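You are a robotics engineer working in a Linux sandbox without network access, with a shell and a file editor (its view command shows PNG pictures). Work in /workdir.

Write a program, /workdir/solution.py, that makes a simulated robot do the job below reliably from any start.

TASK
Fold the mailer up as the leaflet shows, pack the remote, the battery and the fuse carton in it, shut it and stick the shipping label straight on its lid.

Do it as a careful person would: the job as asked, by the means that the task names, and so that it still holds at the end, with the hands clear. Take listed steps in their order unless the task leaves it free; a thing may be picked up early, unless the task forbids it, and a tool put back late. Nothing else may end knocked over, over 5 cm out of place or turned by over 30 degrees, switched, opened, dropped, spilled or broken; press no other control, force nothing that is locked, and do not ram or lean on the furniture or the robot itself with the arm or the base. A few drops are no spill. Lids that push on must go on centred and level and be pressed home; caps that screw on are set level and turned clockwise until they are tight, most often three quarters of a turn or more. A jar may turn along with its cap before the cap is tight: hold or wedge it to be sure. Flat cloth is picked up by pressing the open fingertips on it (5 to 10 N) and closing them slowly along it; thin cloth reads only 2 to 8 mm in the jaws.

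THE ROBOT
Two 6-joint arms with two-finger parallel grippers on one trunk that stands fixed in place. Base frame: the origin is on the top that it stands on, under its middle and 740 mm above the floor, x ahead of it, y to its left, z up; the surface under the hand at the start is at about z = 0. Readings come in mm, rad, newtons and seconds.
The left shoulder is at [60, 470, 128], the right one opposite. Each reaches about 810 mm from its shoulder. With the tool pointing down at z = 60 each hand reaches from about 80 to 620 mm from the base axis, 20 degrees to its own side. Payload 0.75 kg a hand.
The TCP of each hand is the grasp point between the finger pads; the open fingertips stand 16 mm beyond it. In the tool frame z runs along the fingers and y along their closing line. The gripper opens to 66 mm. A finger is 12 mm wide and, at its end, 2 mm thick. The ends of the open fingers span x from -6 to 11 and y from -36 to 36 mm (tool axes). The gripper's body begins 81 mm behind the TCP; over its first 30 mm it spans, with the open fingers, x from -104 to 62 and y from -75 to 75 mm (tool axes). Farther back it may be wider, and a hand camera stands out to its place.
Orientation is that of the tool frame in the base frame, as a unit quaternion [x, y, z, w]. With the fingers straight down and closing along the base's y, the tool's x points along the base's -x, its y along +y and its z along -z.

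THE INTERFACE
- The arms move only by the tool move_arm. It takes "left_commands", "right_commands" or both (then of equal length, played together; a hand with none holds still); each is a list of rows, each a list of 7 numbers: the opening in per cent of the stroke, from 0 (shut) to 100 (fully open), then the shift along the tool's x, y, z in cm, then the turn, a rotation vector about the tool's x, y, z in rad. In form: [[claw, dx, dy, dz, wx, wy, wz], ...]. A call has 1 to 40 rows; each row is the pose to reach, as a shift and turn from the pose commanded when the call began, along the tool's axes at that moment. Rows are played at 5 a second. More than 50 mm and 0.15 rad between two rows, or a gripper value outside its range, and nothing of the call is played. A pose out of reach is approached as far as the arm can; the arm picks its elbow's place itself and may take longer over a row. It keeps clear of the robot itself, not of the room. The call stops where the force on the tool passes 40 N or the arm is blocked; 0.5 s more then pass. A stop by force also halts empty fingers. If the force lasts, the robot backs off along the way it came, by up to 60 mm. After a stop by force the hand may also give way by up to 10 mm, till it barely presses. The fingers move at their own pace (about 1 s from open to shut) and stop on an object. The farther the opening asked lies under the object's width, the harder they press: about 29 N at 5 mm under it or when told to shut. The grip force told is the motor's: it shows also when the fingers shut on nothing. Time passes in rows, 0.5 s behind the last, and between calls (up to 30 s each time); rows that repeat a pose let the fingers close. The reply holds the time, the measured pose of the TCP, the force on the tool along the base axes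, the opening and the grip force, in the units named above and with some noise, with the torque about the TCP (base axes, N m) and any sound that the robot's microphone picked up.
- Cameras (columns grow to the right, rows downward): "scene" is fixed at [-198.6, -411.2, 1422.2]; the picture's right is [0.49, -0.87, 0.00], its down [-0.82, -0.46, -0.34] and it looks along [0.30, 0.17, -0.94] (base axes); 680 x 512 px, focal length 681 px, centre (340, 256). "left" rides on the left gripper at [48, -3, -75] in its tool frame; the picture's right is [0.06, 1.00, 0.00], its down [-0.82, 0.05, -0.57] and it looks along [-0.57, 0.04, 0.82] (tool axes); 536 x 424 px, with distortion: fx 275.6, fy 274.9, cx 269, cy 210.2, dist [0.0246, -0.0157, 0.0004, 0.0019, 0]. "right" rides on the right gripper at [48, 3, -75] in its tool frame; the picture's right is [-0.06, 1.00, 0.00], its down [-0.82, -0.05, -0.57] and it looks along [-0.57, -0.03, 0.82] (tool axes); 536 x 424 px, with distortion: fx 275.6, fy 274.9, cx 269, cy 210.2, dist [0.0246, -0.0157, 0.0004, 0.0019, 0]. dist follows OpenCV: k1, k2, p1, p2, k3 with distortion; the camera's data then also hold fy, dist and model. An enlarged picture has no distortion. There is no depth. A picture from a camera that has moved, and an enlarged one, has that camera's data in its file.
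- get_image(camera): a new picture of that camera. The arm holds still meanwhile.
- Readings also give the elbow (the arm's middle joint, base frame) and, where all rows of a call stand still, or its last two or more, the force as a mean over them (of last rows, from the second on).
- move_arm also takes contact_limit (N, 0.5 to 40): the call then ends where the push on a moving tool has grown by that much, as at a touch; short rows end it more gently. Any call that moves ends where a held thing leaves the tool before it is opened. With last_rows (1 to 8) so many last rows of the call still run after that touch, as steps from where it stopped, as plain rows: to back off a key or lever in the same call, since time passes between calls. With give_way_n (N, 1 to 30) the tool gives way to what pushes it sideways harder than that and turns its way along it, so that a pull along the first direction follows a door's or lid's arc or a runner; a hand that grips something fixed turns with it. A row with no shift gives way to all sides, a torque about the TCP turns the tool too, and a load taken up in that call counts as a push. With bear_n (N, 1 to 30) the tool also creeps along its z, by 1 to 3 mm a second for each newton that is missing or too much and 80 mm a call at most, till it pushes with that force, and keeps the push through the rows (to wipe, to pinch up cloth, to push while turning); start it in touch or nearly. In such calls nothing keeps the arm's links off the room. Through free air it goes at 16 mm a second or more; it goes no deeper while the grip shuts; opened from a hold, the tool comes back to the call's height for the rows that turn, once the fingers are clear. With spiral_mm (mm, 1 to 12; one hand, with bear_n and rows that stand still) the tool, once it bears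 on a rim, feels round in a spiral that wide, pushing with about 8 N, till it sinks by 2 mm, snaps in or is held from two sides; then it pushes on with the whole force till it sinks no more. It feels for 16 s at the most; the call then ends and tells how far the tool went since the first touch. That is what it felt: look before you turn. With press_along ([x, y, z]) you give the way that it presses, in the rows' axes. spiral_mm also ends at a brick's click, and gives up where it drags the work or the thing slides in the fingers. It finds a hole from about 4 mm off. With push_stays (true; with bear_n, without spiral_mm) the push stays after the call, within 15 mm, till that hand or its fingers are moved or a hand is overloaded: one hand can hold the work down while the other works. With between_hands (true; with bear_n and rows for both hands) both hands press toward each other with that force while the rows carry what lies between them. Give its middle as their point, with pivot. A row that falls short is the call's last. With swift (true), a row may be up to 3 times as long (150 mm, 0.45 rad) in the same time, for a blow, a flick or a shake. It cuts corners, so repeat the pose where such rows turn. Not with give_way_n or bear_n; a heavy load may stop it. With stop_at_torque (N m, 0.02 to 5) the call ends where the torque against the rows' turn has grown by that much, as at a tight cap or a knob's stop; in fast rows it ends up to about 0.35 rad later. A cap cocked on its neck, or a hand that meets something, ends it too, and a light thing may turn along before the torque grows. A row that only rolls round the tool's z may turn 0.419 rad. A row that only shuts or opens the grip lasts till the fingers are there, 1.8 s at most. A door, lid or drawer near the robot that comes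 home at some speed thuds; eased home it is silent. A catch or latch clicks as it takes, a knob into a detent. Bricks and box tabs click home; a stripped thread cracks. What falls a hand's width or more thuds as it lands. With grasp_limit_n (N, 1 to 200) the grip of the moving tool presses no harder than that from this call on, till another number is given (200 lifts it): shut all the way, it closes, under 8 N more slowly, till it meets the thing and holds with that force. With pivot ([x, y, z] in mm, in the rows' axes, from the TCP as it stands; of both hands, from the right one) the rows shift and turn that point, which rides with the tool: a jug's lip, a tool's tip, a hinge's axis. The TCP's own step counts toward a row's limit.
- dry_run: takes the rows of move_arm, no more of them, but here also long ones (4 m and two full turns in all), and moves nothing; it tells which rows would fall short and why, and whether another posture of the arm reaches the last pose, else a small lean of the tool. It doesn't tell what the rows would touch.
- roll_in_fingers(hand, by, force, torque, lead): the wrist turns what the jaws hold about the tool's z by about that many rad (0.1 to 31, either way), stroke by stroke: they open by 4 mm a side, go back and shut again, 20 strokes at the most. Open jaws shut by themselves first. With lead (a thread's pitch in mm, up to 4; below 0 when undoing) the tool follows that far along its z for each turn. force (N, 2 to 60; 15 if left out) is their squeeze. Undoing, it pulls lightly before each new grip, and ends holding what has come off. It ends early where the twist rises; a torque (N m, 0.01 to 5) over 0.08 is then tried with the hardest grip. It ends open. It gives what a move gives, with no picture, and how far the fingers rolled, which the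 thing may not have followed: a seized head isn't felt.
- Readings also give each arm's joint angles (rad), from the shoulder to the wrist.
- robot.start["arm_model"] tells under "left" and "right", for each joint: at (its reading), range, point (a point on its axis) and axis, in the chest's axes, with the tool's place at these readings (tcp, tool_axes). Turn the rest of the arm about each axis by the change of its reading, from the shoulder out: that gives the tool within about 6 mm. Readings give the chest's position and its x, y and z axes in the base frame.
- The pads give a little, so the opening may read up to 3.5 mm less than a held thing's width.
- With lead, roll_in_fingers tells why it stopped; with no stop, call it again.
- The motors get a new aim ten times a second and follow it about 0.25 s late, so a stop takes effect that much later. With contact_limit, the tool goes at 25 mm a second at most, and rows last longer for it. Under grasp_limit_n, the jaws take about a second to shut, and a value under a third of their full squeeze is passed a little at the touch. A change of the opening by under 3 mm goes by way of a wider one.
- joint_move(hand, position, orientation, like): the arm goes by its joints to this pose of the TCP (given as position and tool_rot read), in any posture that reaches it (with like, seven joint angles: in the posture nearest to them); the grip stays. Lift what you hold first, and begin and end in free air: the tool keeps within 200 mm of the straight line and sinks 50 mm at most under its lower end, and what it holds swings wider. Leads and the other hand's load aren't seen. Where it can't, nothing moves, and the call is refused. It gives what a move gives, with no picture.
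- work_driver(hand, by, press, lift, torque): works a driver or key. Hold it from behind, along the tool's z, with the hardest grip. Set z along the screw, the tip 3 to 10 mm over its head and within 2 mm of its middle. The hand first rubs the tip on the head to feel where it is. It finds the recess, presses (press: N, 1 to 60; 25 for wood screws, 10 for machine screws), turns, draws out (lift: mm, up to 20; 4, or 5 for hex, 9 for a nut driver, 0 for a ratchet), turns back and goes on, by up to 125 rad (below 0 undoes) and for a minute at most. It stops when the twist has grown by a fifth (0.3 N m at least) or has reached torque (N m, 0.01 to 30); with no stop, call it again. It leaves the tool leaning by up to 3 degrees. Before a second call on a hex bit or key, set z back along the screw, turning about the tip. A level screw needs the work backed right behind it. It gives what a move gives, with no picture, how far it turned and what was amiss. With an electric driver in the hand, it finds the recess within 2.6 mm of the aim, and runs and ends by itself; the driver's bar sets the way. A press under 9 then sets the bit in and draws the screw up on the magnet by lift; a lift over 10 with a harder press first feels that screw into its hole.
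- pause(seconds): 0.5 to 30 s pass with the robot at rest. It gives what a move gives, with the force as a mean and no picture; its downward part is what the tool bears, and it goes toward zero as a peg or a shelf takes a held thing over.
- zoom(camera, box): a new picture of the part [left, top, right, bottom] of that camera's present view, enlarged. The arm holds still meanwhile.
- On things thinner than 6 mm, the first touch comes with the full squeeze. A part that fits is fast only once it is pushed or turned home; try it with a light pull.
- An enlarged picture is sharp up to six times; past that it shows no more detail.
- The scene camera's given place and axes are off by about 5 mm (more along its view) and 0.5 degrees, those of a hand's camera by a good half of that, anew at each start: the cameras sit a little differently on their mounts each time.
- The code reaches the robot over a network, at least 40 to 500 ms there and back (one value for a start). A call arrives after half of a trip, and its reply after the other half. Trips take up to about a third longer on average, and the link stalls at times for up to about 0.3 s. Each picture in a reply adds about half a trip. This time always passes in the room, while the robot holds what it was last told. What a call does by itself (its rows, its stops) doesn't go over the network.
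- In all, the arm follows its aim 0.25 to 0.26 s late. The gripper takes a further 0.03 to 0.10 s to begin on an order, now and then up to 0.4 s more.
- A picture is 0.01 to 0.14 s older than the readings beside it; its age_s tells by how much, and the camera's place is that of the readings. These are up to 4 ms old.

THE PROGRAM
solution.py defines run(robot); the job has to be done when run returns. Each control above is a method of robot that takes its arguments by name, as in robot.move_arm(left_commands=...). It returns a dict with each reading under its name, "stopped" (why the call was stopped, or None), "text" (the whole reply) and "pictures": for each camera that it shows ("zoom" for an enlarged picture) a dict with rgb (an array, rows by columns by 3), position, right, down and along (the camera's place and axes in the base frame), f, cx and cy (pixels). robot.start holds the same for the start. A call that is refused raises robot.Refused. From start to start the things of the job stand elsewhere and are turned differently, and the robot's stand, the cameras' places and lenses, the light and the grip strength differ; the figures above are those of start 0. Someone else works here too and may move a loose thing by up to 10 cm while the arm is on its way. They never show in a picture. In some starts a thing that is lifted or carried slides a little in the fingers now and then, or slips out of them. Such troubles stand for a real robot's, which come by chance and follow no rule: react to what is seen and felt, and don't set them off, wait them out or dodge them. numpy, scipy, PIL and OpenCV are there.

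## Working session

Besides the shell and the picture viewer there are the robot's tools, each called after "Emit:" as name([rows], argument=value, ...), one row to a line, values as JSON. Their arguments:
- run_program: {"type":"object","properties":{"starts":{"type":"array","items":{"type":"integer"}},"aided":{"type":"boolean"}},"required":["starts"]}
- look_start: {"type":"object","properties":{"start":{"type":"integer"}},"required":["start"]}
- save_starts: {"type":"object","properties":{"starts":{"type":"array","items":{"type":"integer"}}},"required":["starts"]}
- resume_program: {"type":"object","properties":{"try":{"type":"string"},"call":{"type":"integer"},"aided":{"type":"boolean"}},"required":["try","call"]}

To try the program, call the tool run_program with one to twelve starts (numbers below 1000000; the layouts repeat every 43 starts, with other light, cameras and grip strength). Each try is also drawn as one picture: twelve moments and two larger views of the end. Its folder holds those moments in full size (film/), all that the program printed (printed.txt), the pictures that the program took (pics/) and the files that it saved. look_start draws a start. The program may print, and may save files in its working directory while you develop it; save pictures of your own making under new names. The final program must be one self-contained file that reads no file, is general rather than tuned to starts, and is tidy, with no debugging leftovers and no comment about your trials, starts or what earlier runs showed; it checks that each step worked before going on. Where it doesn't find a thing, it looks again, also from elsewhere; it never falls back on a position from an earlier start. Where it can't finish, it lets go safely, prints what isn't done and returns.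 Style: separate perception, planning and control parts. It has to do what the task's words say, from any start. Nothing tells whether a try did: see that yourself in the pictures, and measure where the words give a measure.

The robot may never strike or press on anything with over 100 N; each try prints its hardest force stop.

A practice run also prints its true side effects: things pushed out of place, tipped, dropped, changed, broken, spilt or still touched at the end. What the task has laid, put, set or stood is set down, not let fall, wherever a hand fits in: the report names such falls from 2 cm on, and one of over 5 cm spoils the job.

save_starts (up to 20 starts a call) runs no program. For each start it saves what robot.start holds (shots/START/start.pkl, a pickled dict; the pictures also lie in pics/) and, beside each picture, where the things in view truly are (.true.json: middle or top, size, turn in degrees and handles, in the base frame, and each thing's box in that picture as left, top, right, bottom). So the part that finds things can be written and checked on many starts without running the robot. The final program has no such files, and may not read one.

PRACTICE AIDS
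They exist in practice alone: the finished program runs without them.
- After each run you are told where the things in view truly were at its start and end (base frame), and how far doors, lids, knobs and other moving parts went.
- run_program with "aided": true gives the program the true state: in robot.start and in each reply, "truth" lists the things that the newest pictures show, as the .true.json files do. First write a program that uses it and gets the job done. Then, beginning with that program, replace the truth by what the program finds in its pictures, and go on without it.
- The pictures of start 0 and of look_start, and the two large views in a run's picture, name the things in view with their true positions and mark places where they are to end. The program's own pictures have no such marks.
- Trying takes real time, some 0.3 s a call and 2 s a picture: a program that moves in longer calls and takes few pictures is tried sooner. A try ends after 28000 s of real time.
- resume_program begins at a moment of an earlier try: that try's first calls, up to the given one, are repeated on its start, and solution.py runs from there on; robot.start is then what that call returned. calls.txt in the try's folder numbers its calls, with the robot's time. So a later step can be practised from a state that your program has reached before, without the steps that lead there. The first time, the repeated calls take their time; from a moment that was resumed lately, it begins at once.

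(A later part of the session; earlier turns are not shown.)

```bash
cd /workdir && cat src/36_handling.py src/40_control.py
```

```text
# ---- Looking round, and handling the items and the label
SURVEY = [way((250, -150, 260), (5, 0), -90, STROKE), way((165, 0, 165), (25, -20), -35, STROKE), HOME,
          way((160, 40, 160), (15, 15), 35, STROKE), way((270, 70, 270), (5, 0), 90, STROKE)]
CLOSE_SURVEY = [way((150, -30, 100), (20, -25), -35, STROKE), way((135, 40, 90), (3, -6), -6, STROKE),
                way((160, 130, 120), (15, 28), 35, STROKE), way((190, 20, 100), (31, 5), 0, STROKE), HOME]
WIDE_SURVEY = [way((u, v, 280), camera=camera, opening=STROKE) for u, v, camera in ((420, 60, -90), (200, -120, 45))]
PACKING_PLACES = {'remote': 0, 'battery': -54, 'fuse carton': 55}


def near_shoulder(hand, goal, height):
    """A way on the line from the shoulder to the goal, close enough in for the arm to swing round freely."""
    out = (goal.frame.p - SHOULDER[hand])[:2]
    return Way(Frame((*(SHOULDER[hand][:2] + unit(out) * np.clip(np.linalg.norm(out), 270, 330)), height), goal.frame.R), goal.opening)


def with_mailer(room, mailer):
    points = mailer.frame(mailer.points())
    for name, low, high in (('walls', 12, 80), ('lid', 80, 260)):
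        some = points[(points[:, 2] > low) & (points[:, 2] <= high)]
        if len(some):
            room = room.adding(name, map_discs(some, 6), some[:, 2].max())
    return room


def item_grip(lean=10):
    return way((0, 0, 6), (0, -lean), 90, STROKE)


def spare(room, hand, ways):
    """The mm to spare for a hand that may come close to things."""
    return min(room.gaps(swept({hand: ways})).min() - 3, reach_slack({hand: ways})[0])


def best_item_grip(room, name, item):
    """The hand for an item, the item's frame turned to suit that hand, the hand's lean, and the mm to spare."""
    def merit(option):
        hand, _, lean, slack = option
        return min(slack, 16) + min(slack, 60) / 30 - lean / 3 - np.linalg.norm(item.p - SHOULDER[hand]) / 100

    return max(((hand, frame, lean, spare(room.without(name), hand, [item_grip(lean).but(up).placed(frame) for up in (0, 40)]))
                for hand, frame, lean in product(HANDS, (item, item @ on_table(0, 0, np.pi)), (10, 19))), key=merit)


def nudge(room, name, item):
    """The hand and the ways that push an item toward where it can be gripped, and the item's frame by then."""
    options, others = [], room.without(name)
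    for quarter in range(4):
        along = (item.R @ rot_z(quarter * np.pi / 2))[:, 0]
        pushed = item.shifted(60 * along)
        gain = min(best_item_grip(room, name, pushed)[3], 30)
        free = others.gaps(pushed(along_edges(rectangle(ITEMS[name]), 10)[0])).min()
        for hand, lean, camera in product(HANDS, (5, 22, 38), (90, -90)):
            x, y, _ = SHOULDER[hand] - item.p
            start = item.p - along * (ITEMS[name][quarter % 2] / 2 + 10 + 0.5 * lean) + 5 * UP
            ways = [way(start + along * by + UP * up, unit((x, y)) * lean, np.arctan2(y, x) / DEG + camera)
                    for by, up in ((0, 45), (0, 0), (72, 0), (60, 45))]
            options.append((gain + 3 * min(spare(others, hand, ways), free, 6) - lean / 10, hand, ways, pushed))
    return max(options, key=lambda option: option[0])[1:]


def best_viewpoint(room, hand, point, height, camera):
    """A way from which the hand's camera sees the point clear of the fingers, turned as nearly as can be as asked."""
    def viewpoint(bearing, lean):
        R = hand_axes(unit((SHOULDER[hand] - point)[:2]) * lean, bearing)
        return Way(Frame(point + R @ (0.1 * height + 12, 0, -height), R), STROKE)

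    def merit(option):
        return min(room.slack({hand: [viewpoint(*option)]})[0], AMPLE) - abs(option[0] - camera) / 30 - option[1] / 10

    return viewpoint(*max(product(camera + np.arange(-180, 180, 30), (0, 15, 30)), key=merit))


def parking_place(room, name, hand, item, lean, wanted):
    """A frame for an item that is clear of the points where room is wanted, and can be got to in a straight line."""
    here = pose_of(item)
    poses = here + corners(np.arange(-300, 301, 20), np.arange(-300, 301, 20), np.arange(-60, 61, 30) * DEG)
    others, outline = room.without(name), along_edges(rectangle(ITEMS[name]), 20)[0]
    ways = {hand: [item_grip(lean)]}
    clear = Room().adding('wanted', map_discs(wanted, 12), 100).gaps(carried(outline, poses)).min(1)
    slack = [others.slack(ways, poses, outline), clear - 20]
    slack += [others.slack({hand: [item_grip(lean).but(40)]}, here + (poses - here) * share, outline + UP * 40) + 10
              for share in (0.25, 0.5, 0.75)]
    score = np.minimum(np.min(slack, 0), 20) - np.linalg.norm((poses - here) * (1, 1, 40), axis=1) / 25
    return on_table(*poses[score.argmax()])


def packing_ways(name, hand, lean):
    """The way into the box and the place to let go. The small items go in tilted, so the fingers clear the walls."""
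    u, width = PACKING_PLACES[name], ITEMS[name][0]
    tilt = -np.sign(u) * 16 * DEG
    put = item_grip(lean).but(opening=width - 5).placed(Frame((u, 4, 3.5 + abs(np.sin(tilt)) * width / 2), rot_y(tilt)))
    beside = way((200, -60, 125), (5, -12), 90, put.opening).on_side_of(hand)
    return [beside] + [Way(Frame(p, put.frame.R), put.opening) for p in ((u / 2, -50, 112), (u * 0.6, 0, 104))] + [put.but(22)], put


LABEL_GRIPS = {(bend, s * skew, camera) for (bend, skew), s, camera in product(((60, 0), (55, 25), (45, 45), (35, 65)), (1, -1), (0, 180))}


def label_pinch(skew):
    """Where on the label the fingers pinch, turned so that the hand comes from -y."""
    return on_table(12 * np.sin(skew * DEG), FEEDER_LIP - 5 - 6 * abs(np.sin(skew * DEG)), skew * DEG)


def peel_label(bend, skew, camera):
    """Ways in the label's frame: to its free end, under it to bend it up and pinch it, and off the feeder."""
    lip = Frame((0, FEEDER_LIP, 0))
    pinch = lip @ Frame(R=rot_x(-bend * DEG)) @ lip.inverse() @ label_pinch(skew) @ way((0, 0, 0), (0, -90), camera).frame

    def lower_tip(y, z, opening):
        return Way(pinch.shifted(vec(0, y, z) + rot_x(-bend * DEG) @ UP * opening / 2), opening)

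    return ([lower_tip(-30, z, 60) for z in (60, -20)],
            [lower_tip(*spot) for spot in ((-10, -18, 60), (-8, -11, 50), (-4, -4, 40))]
            + [lower_tip(0, 0, opening) for opening in (30, 22, 14, 7, 0, 0)],
            [lower_tip(10, 21, 0), lower_tip(35, 76, 0)])


def stick_label(plan, target, skew, camera):
    """Holds the lid down, lets the label's far end touch, lays it back, draws the finger out and wipes it down."""
    pinch, s = target @ label_pinch(skew), SIDE[plan.hand]
    free = label_pinch(skew).local(rectangle(LABEL))[:, 1].max()
    pin = way((68, target.p[1], target.p[2] - 1), (42, 7), -90)

    def lower_tip(v, z, opening=0):
        return way((0, v, z), (0, -42), camera, opening, BACKWARD).placed(pinch).on_side_of(plan.hand)

    def wipe(u, v, up=0):
        return way(target((u, v, up - 2)) * (s, 1, 1), (20, 0), push=-UP * 6 * (not up))

    plan.go([lower_tip(20, free + 45)], [way((200, 0, 150), (25, 5), -90), pin.but(30)])
    plan.hold(pin, 14)
    plan.go([lower_tip(0.3 * free, 0.75 * free + 10)], learn=0.4)
    plan.go([lower_tip(0.32 * free, 0.75 * free), lower_tip(0.22 * free, 0.43 * free), lower_tip(7, 6)], speed=40)
    plan.go([lower_tip(7, 6, opening) for opening in (8, 16, 24)] + [lower_tip(-34, 9, 24), lower_tip(-44, 36, 24)], speed=40)
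    plan.go([wipe(0, 30, 60)], by_joints=True)
    plan.go([wipe(0, 30, 12)], learn=0.3)
    strokes = [(0, 30), (0, -35), (12, -35), (12, 35), (23, 35), (23, -35), (-12, -35), (-12, 35), (-23, 35), (-23, -35)]
    plan.go([wipe(*spot) for spot in strokes], speed=60)
    plan.leave([wipe(-23, -35, 40)], [pin, pin.but(30), way((200, 0, 150), (25, 5), -90)])


def hands_apart(plan):
    """About the least gap between the hands at the ends of a plan's moves."""
    now, gaps = {hand: HOME.on_side_of(hand) for hand in HANDS}, []
    for ways, _ in plan.moves:
        now.update({hand: some[-1] for hand, some in ways.items()})
        gaps.append(np.linalg.norm(now['left'].points()[:, None] - now['right'].points(), axis=-1).min())
    return min(gaps)


def label_place(mailer):
    """The label's frame on the shut lid, in the mailer's frame."""
    return Frame(panel_frame('lid', mailer.angles)((15, 187, 0)))


def label_plan(mailer, hand, grip, turns):
    plan = Plan(hand)
    stick_label(plan, label_place(mailer) @ on_table(0, 0, turns * np.pi), *grip[1:])
    return plan


def label_options(room, label, mailer):
    """Ways to take the label and stick it on, as (merit, hand, grip, half turns on the lid), the best first."""
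    options, around = [], with_mailer(room, mailer)
    for hand, grip in product(HANDS, LABEL_GRIPS):
        near, pinch, off = ([w.placed(label) for w in ways] for ways in peel_label(*grip))
        slack = min(around.without('feeder').slack({hand: near + pinch[-1:] + off})[0],
                    around.gaps(np.concatenate([w.frame(GRIPPER_WIRE) for w in near + pinch])).min() - 8)
        for turns in (0, 1) if slack > -40 else ():
            plan = label_plan(mailer, hand, grip, turns)
            least = min(slack, room.slack(plan.ways(), pose_of(mailer.frame)[None])[0], hands_apart(plan) - 15, AMPLE)
            options.append((least - abs(grip[1]) / 8 - 2 * turns, hand, grip, turns))
    return sorted(options, reverse=True)


def last_steps(room, mailer, items, label):
    """As coming_steps, for all that follows the folding: shutting, labelling and packing."""
    shut = mailer.changed(on_table(*BEST_STATION), {'back': 90, 'lid': 90, 'tuck': 90})
    ways = [label_plan(shut, *option[1:]).ways() for option in label_options(room, label, shut)[:1]]
    for name, item in items.items():
        hand, _, lean, _ = best_item_grip(room, name, item)
        ways.append({hand: packing_ways(name, hand, lean)[0]})
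    steps = list(coming_steps(mailer))
    return steps[:1] + [([some], mailer.points()) for some in ways] + steps[1:]


# ======================================================================
# Control
# ======================================================================
class Blocked(Exception):
    """A force, or the end of their reach, stopped the hands."""


class CannotGoOn(Exception):
    """The job can't be finished."""


class Arm:
    """Turns true hand frames into commands, allowing for the joints' errors, friction and give."""
    PLAY = vec(2.8, 16, 9.2, 3.3, 4, 3.3) / 1000
    STIFFNESS = vec(170, 270, 320, 65, 200, 50) * 1000
    ENDS = vec(-3.03, -1.79, 0.05, -3.03, -1.81, -3.03), vec(3.03, 1.21, 3.08, 3.03, 2.18, 3.03)

    def __init__(self, hand, reply):
        self.hand, self.model = hand, ArmModel(hand)
        self.read(reply)
        self.mount = self.told_mount = (self.tcp @ Frame(TIP)).inverse() @ View(reply['pictures'][hand]).frame
        self.sent = self.tcp
        self.aim = Way(self.frame, min(self.width, STROKE))
        self.wanted, self.lean, self.bias = self.q, np.zeros(6), np.zeros(6)

    def read(self, reply):
        self.tcp = Frame(reply[self.hand + '_position'], Rotation.from_quat(reply[self.hand + '_tool_rot']).as_matrix())
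        self.q = inverse(self.hand, self.tcp)
        self.width = reply[self.hand + '_width']

    @property
    def frame(self):
        return self.model.frame(self.q)

    def command(self, way):
        q = self.model.angles(way.frame)
        give = np.zeros(6)
        if way.push.any():
            here = forward(self.hand, q)(TIP)
            levers = np.array([forward(self.hand, q + d)(TIP) - here for d in np.eye(6) * 1e-4]) / 1e-4
            give = levers @ way.push / self.STIFFNESS
        pressing_in_place = way.push.any() and np.allclose(q, self.wanted, atol=1e-6)
        self.lean = np.clip(self.lean + (q - self.wanted) / 0.0015, -1, 1) * (not pressing_in_place)
        self.wanted = q
        out = np.linalg.norm((way.frame((0, 0, -150)) - SHOULDER[self.hand])[:2])
        sag = vec(0, (400 - out) * 3e-5, 0, 0, 0, 0)
        return forward(self.hand, np.clip(q + self.lean * self.PLAY + give + sag - self.bias, *self.ENDS))

    def camera(self, q):
        return self.model.frame(q) @ self.model.camera_turn @ self.mount

    def by_joints(self, ways):
        """The same ways with others between them, so that each joint turns evenly."""
        route = [self.aim]
        for goal in ways:
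            ends = route[-1].frame, goal.frame
            a, b = map(self.model.angles, ends)
            count = int(np.abs(b - a).max() / 0.14) + 2
            for q, z in zip(np.linspace(a, b, count)[1:-1], np.linspace(ends[0].p[2], ends[1].p[2], count)[1:-1]):
                frame = self.model.frame(q)
                route.append(Way(frame.shifted(UP * max(z - frame.p[2], 0)), goal.opening))
            route.append(goal)
        return route[1:]

    def rest(self):
        """The command that leaves the joints where they are, with no pull against their friction."""
        self.lean = np.zeros(6)
        return self.command(self.aim)

    def rows(self, commands):
        steps = [(self.sent.inverse() @ w.frame, np.clip(w.opening / STROKE, 0, 1) * 100) for w in commands]
        return [[float(x) for x in (claw, *step.p / 10, *rot_vector(step.R))] for step, claw in steps]


ROW_LIMITS = vec(49, 0.146)


def step_size(a, b, limits):
    step = a.frame.inverse() @ b.frame
    return max(vec(np.linalg.norm(step.p), np.linalg.norm(rot_vector(step.R))) / limits)


def rows_between(last, goal, limits):
    return max(1, int(np.ceil(max(step_size(last[hand], goal[hand], limits) for hand in HANDS) - 0.02)))


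class Rig:
    """Both arms, the cameras and the microphone."""

    def __init__(self, robot):
        self.robot, self.clicks = robot, 0
        self.arms = {hand: Arm(hand, robot.start) for hand in HANDS}
        self.scene = View(robot.start['pictures']['scene'])

    def __getitem__(self, hand):
        return self.arms[hand]

    def commands(self, ways, speed, turn):
        """Each hand's commanded frame and opening, row by row."""
        rows, legs = [], max(map(len, ways.values()), default=1)
        for i in range(legs):
            last = {hand: self[hand].aim for hand in HANDS}
            goal = {hand: ways[hand][i] if i < len(ways.get(hand, ())) else last[hand] for hand in HANDS}
            count = rows_between(last, goal, (speed / 5, turn / 5))
            eased = [count - 0.45, count - 0.13] if i == legs - 1 and rows_between(last, goal, (9, 0.04)) > count else []
            for k in vec(*range(1, count), *eased, count) / count:
                rows.append({})
                for hand, arm in self.arms.items():
                    a, b = last[hand], goal[hand]
                    arm.aim = Way(a.frame.toward(b.frame, k), b.opening, a.push + (b.push - a.push) * k)
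                    rows[-1][hand] = Way(arm.command(arm.aim) if hand in ways else arm.rest(), b.opening)
        return rows

    def within_limits(self, rows):
        """The row last sent and these, with others between them where a step is longer than the robot takes."""
        fine = [{hand: Way(self[hand].sent, 0) for hand in HANDS}]
        for row in rows:
            last, parts = fine[-1], rows_between(fine[-1], row, ROW_LIMITS)
            fine += [{hand: Way(last[hand].frame.toward(w.frame, (i + 1) / parts), w.opening) for hand, w in row.items()}
                     for i in range(parts)]
        return fine

    def play(self, rows):
        """Plays the rows. Where a call ends early for a harmless reason, the next one takes up from there."""
        while rows:
            rows = self.within_limits(rows)
            reply = self.robot.move_arm(**{hand + '_commands': self[hand].rows([row[hand] for row in rows[1:41]]) for hand in HANDS})
            self.clicks += (reply.get('heard') or '').count('click')
            let_go = re.search(r'stopped in row (\d+).*left the tool', reply['text'])
            short = re.findall(r'(left|right) hand out of reach.*?row (\d+).*?short by ([\d.]+) mm and ([\d.]+) rad', reply['text'])
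            played = max(1, int(let_go[1]) - 1) if let_go else int(short[0][1]) if short else min(40, len(rows) - 1)
            missed = {hand: max(vec(float(shift), float(turn)) / ROW_LIMITS) for hand, _, shift, turn in short}
            for hand, arm in self.arms.items():
                arm.read(reply)
                before, last = rows[played - 1][hand], rows[played][hand]
                share = min(missed.get(hand, 0) / max(step_size(before, last, ROW_LIMITS), 1e-6), 1)
                arm.sent = arm.tcp if reply['stopped'] else last.frame.toward(before.frame, share)
            if (reply['stopped'] and not let_go) or max(missed.values(), default=0) > 0.45:
                for arm in self.arms.values():
                    arm.wanted, arm.aim = arm.q, Way(arm.frame, arm.aim.opening)
                raise Blocked(reply['stopped'] or 'a pose is out of reach')
            rows = rows[played + 1:]

    def move(self, ways, speed=160, turn=0.68, learn=0, wait=0, by_joints=False, till_clicks=np.inf):
        """Takes the hands through their ways together, at mm and rad a second; learns that share of the final error."""
        if self.clicks >= till_clicks:
            return
        if by_joints:
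            ways = {hand: self[hand].by_joints(some) for hand, some in ways.items()}
        self.play(self.commands(ways, speed, turn))
        for hand in ways:
            if not self[hand].aim.push.any():
                self[hand].bias += learn * np.clip(self[hand].q - self[hand].wanted, -0.015, 0.015)
        if wait:
            self.play(self.commands({}, speed, turn) * int(wait * 5))

    def perform(self, moves, frame=Frame()):
        for ways, how in moves:
            self.move({hand: [w.placed(frame) for w in some] for hand, some in ways.items()}, **how)

    def swing(self, hand, *ways, learn=0):
        self.move({hand: ways}, FAST, 0.73, learn, by_joints=True)

    def let_go(self):
        """Both hands ease off, open a little and rise."""
        loose = {hand: Way(arm.frame, min(arm.width + 12, STROKE)) for hand, arm in self.arms.items()}
        self.move({hand: [w] * 3 + [w.but(max(170 - w.frame.p[2], 0))] for hand, w in loose.items()}, speed=80)

    def look(self, hand):
        """A view from a hand's camera, with the frame that it truly has."""
        arm = self[hand]
        view = View(self.robot.get_image(camera=hand)['pictures'][hand])
        view.hand, view.q = hand, inverse(hand, view.frame @ arm.told_mount.inverse() @ Frame(-TIP))
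        view.frame = arm.camera(view.q)
        if arm.mount is not arm.told_mount:
            self.hide_fingers(view)
        return view

    def hide_fingers(self, view):
        arm = self[view.hand]
        for finger in both_fingers(FINGER, arm.width):
            view.hide((view.frame @ arm.mount.inverse())(finger))

    def overview(self):
        """The scene camera's view of the table, enlarged."""
        at = self.scene.project(corners((-60, 700), (-600, 600), [0]))
        height, width = self.scene.free.shape
        box = [int(x) for x in (*np.maximum(at.min(0), 0), *np.minimum(at.max(0), (width, height)))]
        return View(self.robot.zoom(camera='scene', box=box)['pictures']['zoom'], self.scene.frame)
```

```bash
cd /workdir && cat src/50_job.py; cat exp/dev2.py; cat mk.sh; tail -30 /tmp/dryall.txt
```

```text
# ======================================================================
# The job: look, do the next step, look whether it worked
# ======================================================================
class Job:
    TRIES = 4

    def __init__(self, robot):
        self.rig, self.tries, self.rounds = Rig(robot), Counter(), []
        self.mailer = self.label = self.fixed = None
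        self.items = {}

    def count(self, *what, most=TRIES):
        self.tries[what] += 1
        if self.tries[what] > most:
            raise CannotGoOn('this kept failing: ' + ' '.join(what).replace('_', ' '))

    @property
    def room(self):
        return furnish(self.fixed, self.items, self.label)

    def go_home(self):
        self.rig.move({hand: [HOME.on_side_of(hand).placed(self.station)] for hand in HANDS}, FAST, 0.73, by_joints=True)

    @property
    def from_home(self):
        station = self.station
        return max(np.linalg.norm(self.rig[hand].aim.frame.p - HOME.on_side_of(hand).placed(station).frame.p) for hand in HANDS)

    @property
    def station(self):
        """The frame nearest to the mailer's in which both hands have room to stand by."""
        here = pose_of(self.mailer.frame)
        poses = np.r_[[here], STATIONS] if abs(wrap(here[2] - BEST_STATION[2])) < 0.7 else STATIONS
        slack = self.fixed.slack({hand: [HOME.on_side_of(hand)] for hand in HANDS}, poses)
        return on_table(*poses[np.argmin(np.linalg.norm((poses - here)[:, :2], axis=1) + np.abs(poses[:, 2] - BEST_STATION[2])
                                         + 50 * np.maximum(-5 - slack, 0))])

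    # ---- Looking
    def look_from(self, ways, frame):
        views = []
        for w in ways:
            self.rig.move({hand: [w.on_side_of(hand).placed(frame)] for hand in HANDS}, FAST, learn=0.4 * (w is not HOME))
            views += [self.rig.look(hand) for hand in HANDS]
        return views

    def calibrate(self, views):
        """Learns the arms' errors from views of the flat mailer, and with them its exact place."""
        rig = self.rig
        self.rounds.append([])
        for _ in range(2):
            found = [(view, locate_camera(view, self.mailer.frame)) for view in views]
            self.rounds[-1] = [(view.hand, view.q, *place) for view, place in found if place]
            models, shift = fit_arms(self.rounds, {hand: rig[hand].mount for hand in HANDS})
            self.mailer = Mailer(shift @ self.mailer.frame)
            for hand, arm in rig.arms.items():
                arm.model, arm.aim = models[hand], Way(models[hand].frame(arm.wanted), arm.aim.opening)
            for view in views:
                view.frame = rig[view.hand].camera(view.q)
            if len(self.rounds[-1]) > 0.8 * len(views):
                break

    def survey(self):
        """Finds the mailer, the items, the label and the free table."""
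        rig, middle = self.rig, on_table(*BEST_STATION)
        views, overviews = [], []
        for w in SURVEY:
            views += self.look_from([w], middle)
            if w in (SURVEY[0], SURVEY[-1]):
                overviews.append(rig.overview())
        for hand, arm in rig.arms.items():
            arm.mount = fit_mount([view for view in views if view.hand == hand], arm.mount, STROKE)
        for view in views:
            rig.hide_fingers(view)
        blank = next(filter(None, map(find_blank, overviews + [rig.scene] + views)), None)
        if blank is None:
            raise CannotGoOn('the mailer is not to be seen')
        self.mailer = Mailer(blank)
        self.calibrate(views)
        located = next(filter(None, (locate_camera(view, self.mailer.frame, 0.15) for view in overviews)), None)
        for view in overviews + [rig.scene] if located else ():
            view.frame = located[0]
        views += overviews
        found = {name: self.search(name, views) for name in (*ITEMS, 'label')}
        self.label, self.items = found.pop('label'), found
        self.fixed = fixtures(clear_table(views + [rig.scene]), self.mailer, self.items, self.label)

    def search(self, name, views):
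        """A thing's rough frame; more views from elsewhere are added till it shows."""
        for w in [None, *WIDE_SURVEY, SURVEY[0], SURVEY[-1]]:
            if w:
                self.go_home()
                views += self.look_from([w], on_table(*BEST_STATION)) + [self.rig.overview()]
            frame = search_thing(views, name)
            if frame:
                return frame
        raise CannotGoOn(f'the {name} is not to be seen')

    def look_closely(self, hand, name, rough, height, camera):
        """A thing's exact frame, or None, from a hand's camera over where it was last seen."""
        viewpoint = best_viewpoint(with_mailer(self.room, self.mailer), hand, rough.p, height, camera)
        if np.linalg.norm(viewpoint.frame.p - self.rig[hand].frame.p) > 200:
            self.rig.swing(hand, near_shoulder(hand, viewpoint, 220))
        self.rig.swing(hand, viewpoint)
        return find_thing(self.rig.look(hand), name)

    def withdraw(self, hand):
        aim = self.rig[hand].aim
        self.rig.move({hand: [aim.but(max(110 - aim.frame.p[2], 0)), near_shoulder(hand, aim, 220)]}, FAST)
        self.go_home()

    def observe(self, expected):
        """Sees from both hands where the mailer stands and how far its creases are folded."""
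        before, self.mailer = self.mailer, expected
        for _ in range(3):
            if self.from_home > 30:
                self.go_home()
            self.mailer, doubt = fit_mailer([self.rig.look(hand) for hand in HANDS], expected.changed(self.mailer.frame), before)
            if doubt < SURE and self.from_home < 45:
                return
            if doubt > SURE and before.angles['front'] < WALL_STILL_UP:
                self.mailer = before = before.changed(find_blank(self.rig.overview()))
        if doubt > 4 * SURE:
            raise CannotGoOn('the mailer is not to be made out')

    def attempt(self, moves, frame=Frame()):
        try:
            self.rig.perform(moves, frame)
        except Blocked:
            self.rig.let_go()

    # ---- Items
    def find_item(self, name):
        """Looks at an item from closer and closer, till it is where it was last seen. Gives the best grip on it."""
        height = 170
        while True:
            self.count('look at the', name, most=24)
            last = self.items[name]
            hand, frame, *_ = best_item_grip(with_mailer(self.room, self.mailer), name, last)
            seen = self.look_closely(hand, name, frame, height, frame.yaw / DEG + 90)
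            if seen is None and height == 170:
                self.withdraw(hand)
                self.items[name] = self.search(name, [self.rig.overview()])
                self.go_home()
            elif seen:
                self.items[name] = seen
                grip = best_item_grip(with_mailer(self.room, self.mailer), name, seen)
                if grip[0] != hand:
                    self.withdraw(hand)
                elif height < 170 and np.linalg.norm(seen.p - last.p) < 15 and np.cos(grip[1].yaw - frame.yaw) > 0:
                    return grip
            height = 90 if seen else 170

    def pick_up(self, name):
        """Grips an item and lifts it a little. Gives the hand, the item's frame on the table and the hand's lean."""
        rig, squeeze = self.rig, ITEMS[name][0] - 5
        while True:
            self.count('pick up the', name, most=9)
            hand, frame, lean, slack = self.find_item(name)
            if slack < 0:
                self.withdraw(hand)
                hand, ways, self.items[name] = nudge(with_mailer(self.room, self.mailer), name, frame)
                rig.swing(hand, near_shoulder(hand, ways[0], 220), ways[0])
                self.attempt([({hand: ways[1:]}, dict(speed=70))])
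                self.withdraw(hand)
                continue
            grip = item_grip(lean).placed(frame)
            rig.swing(hand, grip.but(35), learn=0.4)
            self.attempt([({hand: [grip]}, dict(speed=60)), ({hand: [grip.but(0, squeeze)]}, {}),
                          ({hand: [grip.but(32, squeeze)]}, dict(speed=100))])
            if self.holds(hand, name):
                return hand, frame, lean
            if rig[hand].aim.opening == squeeze and rig[hand].width > squeeze + 1:
                self.attempt([({hand: [grip.but(2, squeeze)] + [grip.but(2)] * 3 + [grip.but(60)]}, dict(speed=100))])

    def holds(self, hand, name):
        return -4.2 < self.rig[hand].width - ITEMS[name][0] < 3

    def clear_items(self, wanted):
        """Sets aside the items that lie where these points have to go."""
        for name in self.items:
            if self.room.only(name).gaps(wanted).min() < 14:
                hand, frame, lean = self.pick_up(name)
                place = parking_place(with_mailer(self.room, self.mailer), name, hand, frame, lean, wanted[wanted[:, 2] < 35])
                grip = item_grip(lean).but(opening=ITEMS[name][0] - 5).placed(place)
                self.rig.move({hand: [grip.but(30)]})
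                self.rig.move({hand: [grip.but(0.5)]}, speed=60)
                self.rig.move({hand: [grip.but(0.5, STROKE)]})
                self.items[name] = place
                self.withdraw(hand)

    def pack(self):
        rig, fixed = self.rig, self.room.without(*ITEMS)
        self.slide_to(best_station(fixed, last_steps(fixed, self.mailer, self.items, self.label)))
        while self.items:
            name = next(iter(self.items))
            self.count('pack', name)
            hand, _, lean = self.pick_up(name)
            way_in, put = packing_ways(name, hand, lean)
            way_in, put = [w.placed(self.mailer.frame) for w in way_in], put.placed(self.mailer.frame)
            rig.move({hand: [near_shoulder(hand, rig[hand].aim, 110)]})
            rig.swing(hand, way_in[0])
            if self.holds(hand, name):
                rig.move({hand: way_in[1:-1]}, learn=0.3)
                self.note(hand)
                rig.move({hand: way_in[-1:]}, speed=90, learn=0.3)
                rig.move({hand: [put]}, speed=40)
                if self.holds(hand, name):
                    del self.items[name]
                rig.move({hand: [put.but(opening=put.opening + 11)]})
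                rig.move({hand: [w.but(opening=put.opening + 11) for w in way_in[:1:-1]]}, FAST)
                self.note(hand)
                rig.move({hand: [w.but(opening=put.opening + 11) for w in way_in[1::-1]]}, FAST)
            self.observe(self.mailer)

    def note(self, hand):
        self.rig.look(hand)

    # ---- Folding
    def slide_to(self, goal):
        """Moves the mailer to a pose, after the items that are in its way or in that of the coming steps."""
        while np.linalg.norm(wrap((pose_of(self.mailer.frame) - goal) / (1000, 1000, 1)) * (1000, 1000, 150)) > 12:
            self.count('slide the mailer', most=20)
            mailer, flat = self.mailer, self.mailer.angles['front'] < WALL_STILL_UP
            path = slide_path(self.room, mailer, goal)
            fixed = self.room.without(*ITEMS)
            end, moves = cage(fixed, path) if flat else tow(fixed, mailer, path)
            if end < 1:
                return
            later = [carried(swept(choices[0]), goal[None])[0] for choices, _ in coming_steps(mailer, 9 * flat)]
            self.clear_items(np.concatenate([*carried(mailer.points(), path), *(swept(ways) for ways, _ in moves), *later]))
            self.attempt(moves)
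            self.observe(mailer.changed(on_table(*path[end])))

    def set_up(self):
        """Brings the flat mailer to where both arms can work on it, and calibrates them there."""
        self.go_home()
        self.slide_to(best_station(self.room.without(*ITEMS), coming_steps(self.mailer)))
        pose = pose_of(self.station)[None]
        ways = [w for w in CLOSE_SURVEY if w is HOME or self.room.slack({hand: [w.on_side_of(hand)] for hand in HANDS}, pose)[0] > 0]
        self.calibrate(self.look_from(ways, self.station))

    def best_plan(self, pose):
        fixed = self.room.without(*ITEMS)
        return max(((fixed.slack(plan.ways(), pose[None])[0], plan) for plan in next_plans(self.mailer)), key=lambda pair: pair[0])

    def do_step(self, step):
        slack, plan = self.best_plan(pose_of(self.mailer.frame))
        if slack < 0 and step is not press_lid and self.mailer.angles['lid'] < 30:
            goal = best_station(self.room.without(*ITEMS), coming_steps(self.mailer))
            if self.best_plan(goal)[0] > slack + 5:
                self.slide_to(goal)
                slack, plan = self.best_plan(pose_of(self.mailer.frame))
        self.count(step.__name__, plan.hand)
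        was_up = self.mailer.angles['outer', SIDE[plan.hand]] > SIDE_UP
        self.clear_items(self.mailer.frame(swept(plan.ways())))
        self.rig.clicks = 0
        self.attempt(plan.moves, self.mailer.frame)
        unheard = step is roll_side and self.rig.clicks < 2
        self.observe(self.mailer.changed(None, plan.result, () if unheard else plan.done))
        if unheard and self.mailer.angles['outer', SIDE[plan.hand]] > SIDE_UP and was_up:
            self.mailer = self.mailer.changed(None, plan.result, plan.done)

    def fold(self):
        while (step := next_step(self.mailer)[0]) not in (crease_lid, tuck_in, press_lid, None):
            self.do_step(step)

    def shut(self):
        while step := next_step(self.mailer)[0]:
            self.do_step(step)

    # ---- The label
    def stick(self):
        rig, refused = self.rig, []
        while True:
            self.count('take the label', most=6)
            hand = min(HANDS, key=lambda hand: np.linalg.norm(self.label.p - SHOULDER[hand]))
            seen = self.look_closely(hand, 'label', self.label, 100, -90 * SIDE[hand])
            if seen is None:
                self.withdraw(hand)
                self.label = self.search('label', [rig.overview()])
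                continue
            self.label = seen
            options = [option for option in label_options(self.room, seen, self.mailer) if option[1:3] not in refused]
            if not options:
                raise CannotGoOn('no hand can get at the label')
            if options[0][1] != hand:
                self.withdraw(hand)
            _, hand, grip, turns = options[0]
            near, pinch, off = ([w.placed(seen) for w in ways] for ways in peel_label(*grip))
            rig.swing(hand, near_shoulder(hand, near[0], 240))
            rig.move({hand: near}, learn=0.4)
            if np.linalg.norm(rig[hand].frame.p - near[-1].frame.p) < 7:
                break
            refused.append((hand, grip))
            rig.move({hand: near[:1]})
            self.withdraw(hand)
        self.note(hand)
        rig.move({hand: pinch}, speed=35)
        rig.move({hand: off}, speed=40)
        plan = label_plan(self.mailer, hand, grip, turns)
        rig.move({hand: [off[-1].but(50)]})
        self.note(hand)
        rig.swing(hand, plan.ways()[hand][0].but(30).placed(self.mailer.frame))
        self.note(hand)
        self.note(OTHER[hand])
        rig.perform(plan.moves, self.mailer.frame)
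        self.observe(self.mailer)


def run(robot):
    job = Job(robot)
    stages = [(job.survey, 'finding the things'), (job.set_up, 'placing the mailer'), (job.fold, 'folding the mailer'),
              (job.pack, 'packing the items'), (job.shut, 'shutting the lid'), (job.stick, 'sticking the label on')]
    for i, (stage, _) in enumerate(stages):
        try:
            stage()
        except (CannotGoOn, Blocked, robot.Refused) as reason:
            print(f'Stopped: {reason}. Not done: {", ".join(name for _, name in stages[i:])}.')
            job.rig.let_go()
            return


# ---------------- development only ----------------
import pickle, os, sys, time, types, traceback
np.set_printoptions(precision=1, suppress=True, linewidth=200)
TRUE_NAMES = {'front': 'front wall', 'back': 'back wall', 'lid': 'lid', 'tuck': 'tuck flap'}
for _s, _w in ((1, 'right'), (-1, 'left')):
    for _k, _n in (('outer', 'outer wall'), ('rim', 'wall top'), ('inner', 'inner wall'), ('back ear', 'back ear'), ('front ear', 'front ear'), ('wing', 'lid wing')):
        TRUE_NAMES[_k, _s] = f'{_w} {_n}'
def short(n): return n[0].upper() if isinstance(n, str) else ''.join(w[0] for w in n[0].split()) + ('R' if n[1] > 0 else 'L')
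def fmt(A, lim=2.5): return ' '.join(f'{short(n)}{a:.0f}' for n, a in A.items() if abs(a) > lim)
def fpose(F): return f'({F.p[0]:.0f},{F.p[1]:.0f},{F.yaw / DEG:.1f})'
def start_no(): return int(re.search(r'start(\d+)', os.getcwd())[1])
def true_angles(T):
    A = {}
    if 'mailer' in T and T['mailer']['tilt'] < 2:
        R = rot_z(T['mailer']['yaw'] * DEG)
        for n, child, sign in (('front', 'front ear', -1), ('back', 'back ear', 1), ('lid', 'wing', 1)):
            for s in (1, -1):
                t = T.get('mailer ' + TRUE_NAMES[child, s])
                if t: a = np.array(t['axis']) @ R * -s * sign; A[n] = np.arctan2(a[2], a[1] * sign) / DEG; A[n] += 360 * (A[n] < -90)
        if 'mailer back wall' in T: A['back'] = T['mailer back wall']['now']
        if 'lid' in A:
            if 'back' in A: A['lid'] -= A['back']
            elif 'mailer lid' in T: A['back'] = A['lid'] - T['mailer lid']['now']
            else: del A['lid']
    return {**A, **{n: T['mailer ' + w]['now'] for n, w in TRUE_NAMES.items() if 'mailer ' + w in T}}
def chain_known(n, A): n = PANELS[n][0]; return n == 'floor' or (n in A and chain_known(n, A))
def true_pose(T, A):
    P, Q = [], []
    for n, w in TRUE_NAMES.items():
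        if 'mailer ' + w in T and chain_known(n, A):
            u, v = PANELS[n][1]
            if not isinstance(n, str): v = {'back ear': 95, 'front ear': -95, 'wing': 186}.get(n[0], 0)
            P.append(panel_frame(n, A)((u, v, 1.5))[:2]); Q.append(T['mailer ' + w]['pivot'][:2])
    if 'mailer' in T:
        t = T['mailer']; F = on_table(*t['centre'][:2], t['yaw'] * DEG)
        for u in (-60, 60): P.append((u, 0)); Q.append(F((u, 0, 0))[:2])
    if len(P) < 2: return None
    P, Q = np.array(P) @ (1, 1j), np.array(Q) @ (1, 1j)
    a = np.angle(((Q - Q.mean()) * (P - P.mean()).conj()).sum()); c = Q.mean() - P.mean() * np.exp(1j * a)
    return on_table(c.real, c.imag, a)
class Spy:
    def __init__(s, robot):
        s._r, s.start, s.Refused, s.n, s.log, s.t = robot, robot.start, robot.Refused, 0, [], 0
        s.T, s.fresh, s.G = {}, {}, None; s.keep('start', {}, robot.start)
    def keep(s, name, k, r):
        new = {t['name']: t for t in r.get('truth') or []}
        if name == 'move_arm': s.fresh = {}
        s.T.update(new); s.fresh.update(new); s.t = r.get('time_s', s.t); s.last = r if 'left_force' in r else s.last
        pics = {c: {a: b for a, b in p.items() if a != 'rgb'} for c, p in r['pictures'].items()} if name in ('start', 'get_image', 'zoom') else {}
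        s.log.append((s.n, name, k if name != 'move_arm' else None, {**{a: r[a] for a in r if a != 'pictures'}, 'pictures': pics}))
    def __getattr__(s, name):
        def f(**k):
            r = getattr(s._r, name)(**k); s.n += 1; s.keep(name, k, r)
            if name in ('move_arm', 'pause'):
                extra = [l[:150] for l in r['text'].split('\n') if l and not l.startswith(('left_', 'right_', 'chest', 'time_s', 'left joints', 'right joints', 'stops so far'))]
                if extra: say('   >>', s.n, extra)
            return r
        return f
def say(*a):
    print(*a, file=OUT, flush=True); print(*a, file=MOVES, flush=True)
def caller():
    f = sys._getframe(2)
    while f.f_code.co_name in ('hold', 'leave', 'swing'): f = f.f_back
    return f'{f.f_code.co_name}:{f.f_lineno}'
TAGS, DATA = {}, []
_go, _move, _perform, _look, _real_fit = Plan.go, Rig.move, Rig.perform, Rig.look, fit_mailer
def go(p, *a, **k): _go(p, *a, **k); TAGS[id(p.moves[-1][1])] = (p.moves[-1], caller())
def move(rig, ways, *a, tag=None, **k):
    tag = tag or caller()
    try: _move(rig, ways, *a, **k)
    finally:
        M = JOB.mailer.frame if JOB.mailer else Frame(); o = f'#{SPY.n} {SPY.t:.0f}s {tag}'
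        for h in ways:
            arm = rig[h]; o += f' {h[0]}{M.local(arm.frame.p).round().astype(int)} e{(M.R.T @ (arm.frame.p - arm.aim.frame.p))} F{(M.R.T @ SPY.last[h + "_force"]).round().astype(int)} w{arm.width:.0f}'
        t = SPY.fresh.get('mailer')
        print(re.sub(r'\[ ', '[', re.sub(' +', ' ', o)), '|', f"{t['centre']} {t['yaw']:.0f} t{t['tilt']}".replace('.0', '') if t else '', fmt(true_angles(SPY.fresh)), file=MOVES, flush=True)
def perform(rig, moves, frame=Frame()):
    for ways, how in moves:
        rig.move({h: [w.placed(frame) for w in some] for h, some in ways.items()}, tag=TAGS.get(id(how), (0, 'slide'))[1], **how)
def look(rig, hand):
    v = _look(rig, hand); v.n = SPY.n
    DATA.append(('view', SPY.n, hand, v.frame, v.q, rig[hand].mount, rig[hand].width, caller())); return v
Plan.go, Rig.move, Rig.perform, Rig.look = go, move, perform, look
def full_truth(guess):
    A = true_angles(SPY.fresh); F = true_pose(SPY.fresh, A)
    return guess.changed(SPY.G @ F, A) if F and SPY.G else None
def fit_mailer(views, expected, before):
    t = time.process_time(); got, doubt = _real_fit(views, expected, before); true = full_truth(got)
    DATA.append(('mailer', [v.n for v in views], *(m and m.changed() for m in (expected, before, true, got)), set(true_angles(SPY.fresh))))
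    o = f'  #{SPY.n} {SPY.t:.0f}s {fpose(got.frame)} d{fpose(expected.frame.inverse() @ got.frame)} ' + fmt({n: a for n, a in got.angles.items() if max(abs(a - before.angles[n]), abs(a - expected.angles[n])) > 2.5}, -1)
    if true:
        D, bad = true.frame.inverse() @ got.frame, fmt({n: a - true.angles[n] for n, a in got.angles.items() if n[0] not in ('rim', 'inner') or abs(a - true.angles[n]) > 9}, 4.5)
        if bad or np.linalg.norm(D.p) > 2 or abs(D.yaw) > 0.015: o += f' ERR{fpose(D)} ' + bad
    say(o + f' doubt{doubt:.2f}' * int(doubt > 0.025)); return got, doubt
def off_truth(name, F):
    t = SPY.T.get('shipping label' if name == 'label' else name)
    if F is None: return 'NONE'
    if not t or not SPY.G: return fpose(F)
    D = (SPY.G @ on_table(*t['centre'][:2], t['yaw'] * DEG)).inverse() @ F
    return 'err' + fpose(on_table(*D.p[:2], D.yaw if name == 'label' else wrap(2 * D.yaw) / 2))
def wrap_call(owner, name, after=None, before=None):
    f = getattr(owner, name) if owner else globals()[name]
    def g(*a, **k):
        if before: before(*a)
        r = f(*a, **k)
        if after: after(r, *a)
        return r
    setattr(owner, name, g) if owner else globals().__setitem__(name, g)
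def gauge(r, job, views):
    F = true_pose(SPY.fresh, dict.fromkeys(PANELS, 0))
    if F: SPY.G = job.mailer.frame @ F.inverse()
    say('calib', len(job.rounds[-1]), '/', len(views), fpose(job.mailer.frame), 'gauge', F and fpose(F.inverse() @ job.mailer.frame))
def checkpoint(tag):
    robot, JOB.rig.robot = JOB.rig.robot, None
    os.makedirs('ck', exist_ok=True); d = {k: v for k, v in JOB.__dict__.items() if not callable(v) or k == 'label'}; d['rig'] = {k: v for k, v in JOB.rig.__dict__.items() if k != 'scene'}
    if not os.path.exists('ck/fixed.pkl'):
        sc = View.__new__(View); sc.__dict__.update({k: v for k, v in JOB.rig.scene.__dict__.items() if k in ('focal', 'centre', 'dist', 'frame', 'free')})
        pickle.dump((JOB.fixed, sc), open('ck/fixed.pkl', 'wb'))
    del d['fixed']; pickle.dump((d, SPY.G, SPY.T), open(f'ck/{SPY.n}.pkl', 'wb')); JOB.rig.robot = robot
    say(f'@{SPY.n} {tag}')
def in_box():
    F = true_pose(SPY.T, {})
    return ' '.join(f"{k[:3]}{F.local(t['centre']).round()} {wrap(t['yaw'] * DEG - F.yaw) / DEG:.0f} t{t.get('tilt')}" for k, t in SPY.T.items() if k in (*ITEMS, 'shipping label')).replace('.', '') if F else ''
wrap_call(Job, 'calibrate', gauge)
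wrap_call(Job, 'survey', lambda r, j: say('survey', *(n[:3] + ' ' + off_truth(n, F) for n, F in {**j.items, 'label': j.label}.items())))
wrap_call(Job, 'do_step', before=lambda j, step: checkpoint(step.__name__))
wrap_call(Job, 'slide_to', before=lambda j, goal: say('  slide to', goal * (1, 1, 1 / DEG)))
wrap_call(Job, 'count', before=lambda j, *w: w[-1] in HANDS and say('  by', w[-1], f'slack {j.best_plan(pose_of(j.mailer.frame))[0]:.0f}'))
for _n in ('set_up', 'pack', 'stick'): wrap_call(Job, _n, (lambda r, j: say('  ', in_box())) if _n != 'set_up' else None, lambda j, n=_n: checkpoint(n))
wrap_call(None, 'find_thing', lambda r, v, n: say(f'  #{SPY.n} saw', n, off_truth(n, r)))
wrap_call(None, 'parking_place', lambda r, room, n, *a: say('  park', n, fpose(r)))
wrap_call(None, 'label_options', lambda r, *a: say('  label', r and (round(r[0][0]), r[0][1:])))
_run, _Job = run, Job
def limited(count): return lambda j, *w, most=None: count(j, *w, most=min(most or MOST, 3 * MOST + 2))
MOST = 2
def run(robot):
    global SPY, JOB, OUT, MOVES, Job, VARIANT
    mod = sys.modules['sol'] = types.ModuleType('sol')
    for n, c in list(globals().items()):
        if isinstance(c, type) and c.__module__ in (Spy.__module__, 'sol') and c is not Spy: c.__module__ = 'sol'; setattr(mod, c.__name__, c)
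    SPY, OUT, MOVES, t0, VARIANT = Spy(robot), open('out.txt', 'w'), open('moves.txt', 'w'), time.time(), start_no()
    if RESUME:
        d, SPY.G, SPY.T = pickle.load(open(f'/workdir/runs/{RESUME[0]}/ck/{RESUME[1]}.pkl', 'rb')); SPY.n = RESUME[1]
        JOB, rig = _Job.__new__(_Job), Rig.__new__(Rig); rig.__dict__.update(d['rig']); JOB.__dict__.update(d); JOB.rig, rig.robot = rig, SPY
        JOB.fixed, rig.scene = pickle.load(open(f'/workdir/runs/{RESUME[0]}/ck/fixed.pkl', 'rb')); JOB.tries.clear()
    else: JOB = _Job(SPY)
    for n in ('survey', 'set_up', 'fold', 'pack', 'shut', 'stick'):
        if n not in STAGES: setattr(JOB, n, lambda: None)
    Job = lambda robot: JOB
    _Job.count = limited(_Job.count)
    try: _run(SPY)
    except Exception: say(*[f'{f.name}:{f.lineno}' for f in traceback.extract_tb(sys.exc_info()[2])[-5:]], repr(sys.exc_info()[1])[:200]); print('CRASH')
    finally:
        Job = _Job
        say(f'END {SPY.t:.0f}s real {time.time() - t0:.0f}s', fmt(true_angles(SPY.T)))
        pickle.dump((SPY.log, DATA, SPY.G), open('log.pkl', 'wb')); print('\n' * 1990)
RESUME, STAGES = None, 'survey set_up fold pack shut stick'
#!/bin/bash
cd /workdir; cat src/*.py "$@" > solution.py; python3 -m py_compile solution.py; date
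    self.move({hand: [w.placed(frame) for w in some] for hand, some in ways.items()}, **how)
    self.move({hand: [w.placed(frame) for w in some] for hand, some in ways.items()}, **how)
    self.rig.perform(moves, frame)
    self.rig.perform(moves, frame)
    ~~~~~~~~~^^^^^^^^^^^^^^^^^^^^^^^^^^^^^^^^^^^^^^^^^^^^^^^^^^^^^^^^^^^^^^^^^^^^^^^^^^^^^^^
    ~~~~~~~~~^^^^^^^^^^^^^^^^^^^^^^^^^^^^^^^^^^^^^^^^^^^^^^^^^^^^^^^^^^^^^^^^^^^^^^^^^^^^^^^
    ~~~~~~~~~~~~^^^^^^
    ~~~~~~~~~~~~^^^^^^
    ~~~~~~~~~~~~^^^^^^^^^^^^^^^^^^^^^^^^^^^^^^^
    ~~~~~~~~~~~~^^^^^^^^^^^^^^^^^^^^^^^^^^^^^^^
    ~~~~~~~~~~~~~~~~^^^^^^^^^^^^^^
    ~~~~~~~~~~~~~~~~^^^^^^^^^^^^^^
  File "/workdir/tools/dry.py", line 43, in move
  File "/workdir/tools/dry.py", line 43, in move
  File "/workdir/tools/dry.py", line 71, in perform
  File "/workdir/tools/dry.py", line 71, in perform
  File "/workdir/tools/dry.py", line 95, in <module>
  File "/workdir/tools/dry.py", line 95, in <module>
  File "solution.py", line 1742, in perform
  File "solution.py", line 1742, in perform
  File "solution.py", line 1901, in attempt
  File "solution.py", line 1901, in attempt
  File "solution.py", line 2031, in do_step
  File "solution.py", line 2031, in do_step
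  File "solution.py", line 2039, in fold
  File "solution.py", line 2039, in fold
IndexError: too many indices for array: array is 1-dimensional, but 2 were indexed
IndexError: too many indices for array: array is 1-dimensional, but 2 were indexed
Traceback (most recent call last):
Traceback (most recent call last):
```

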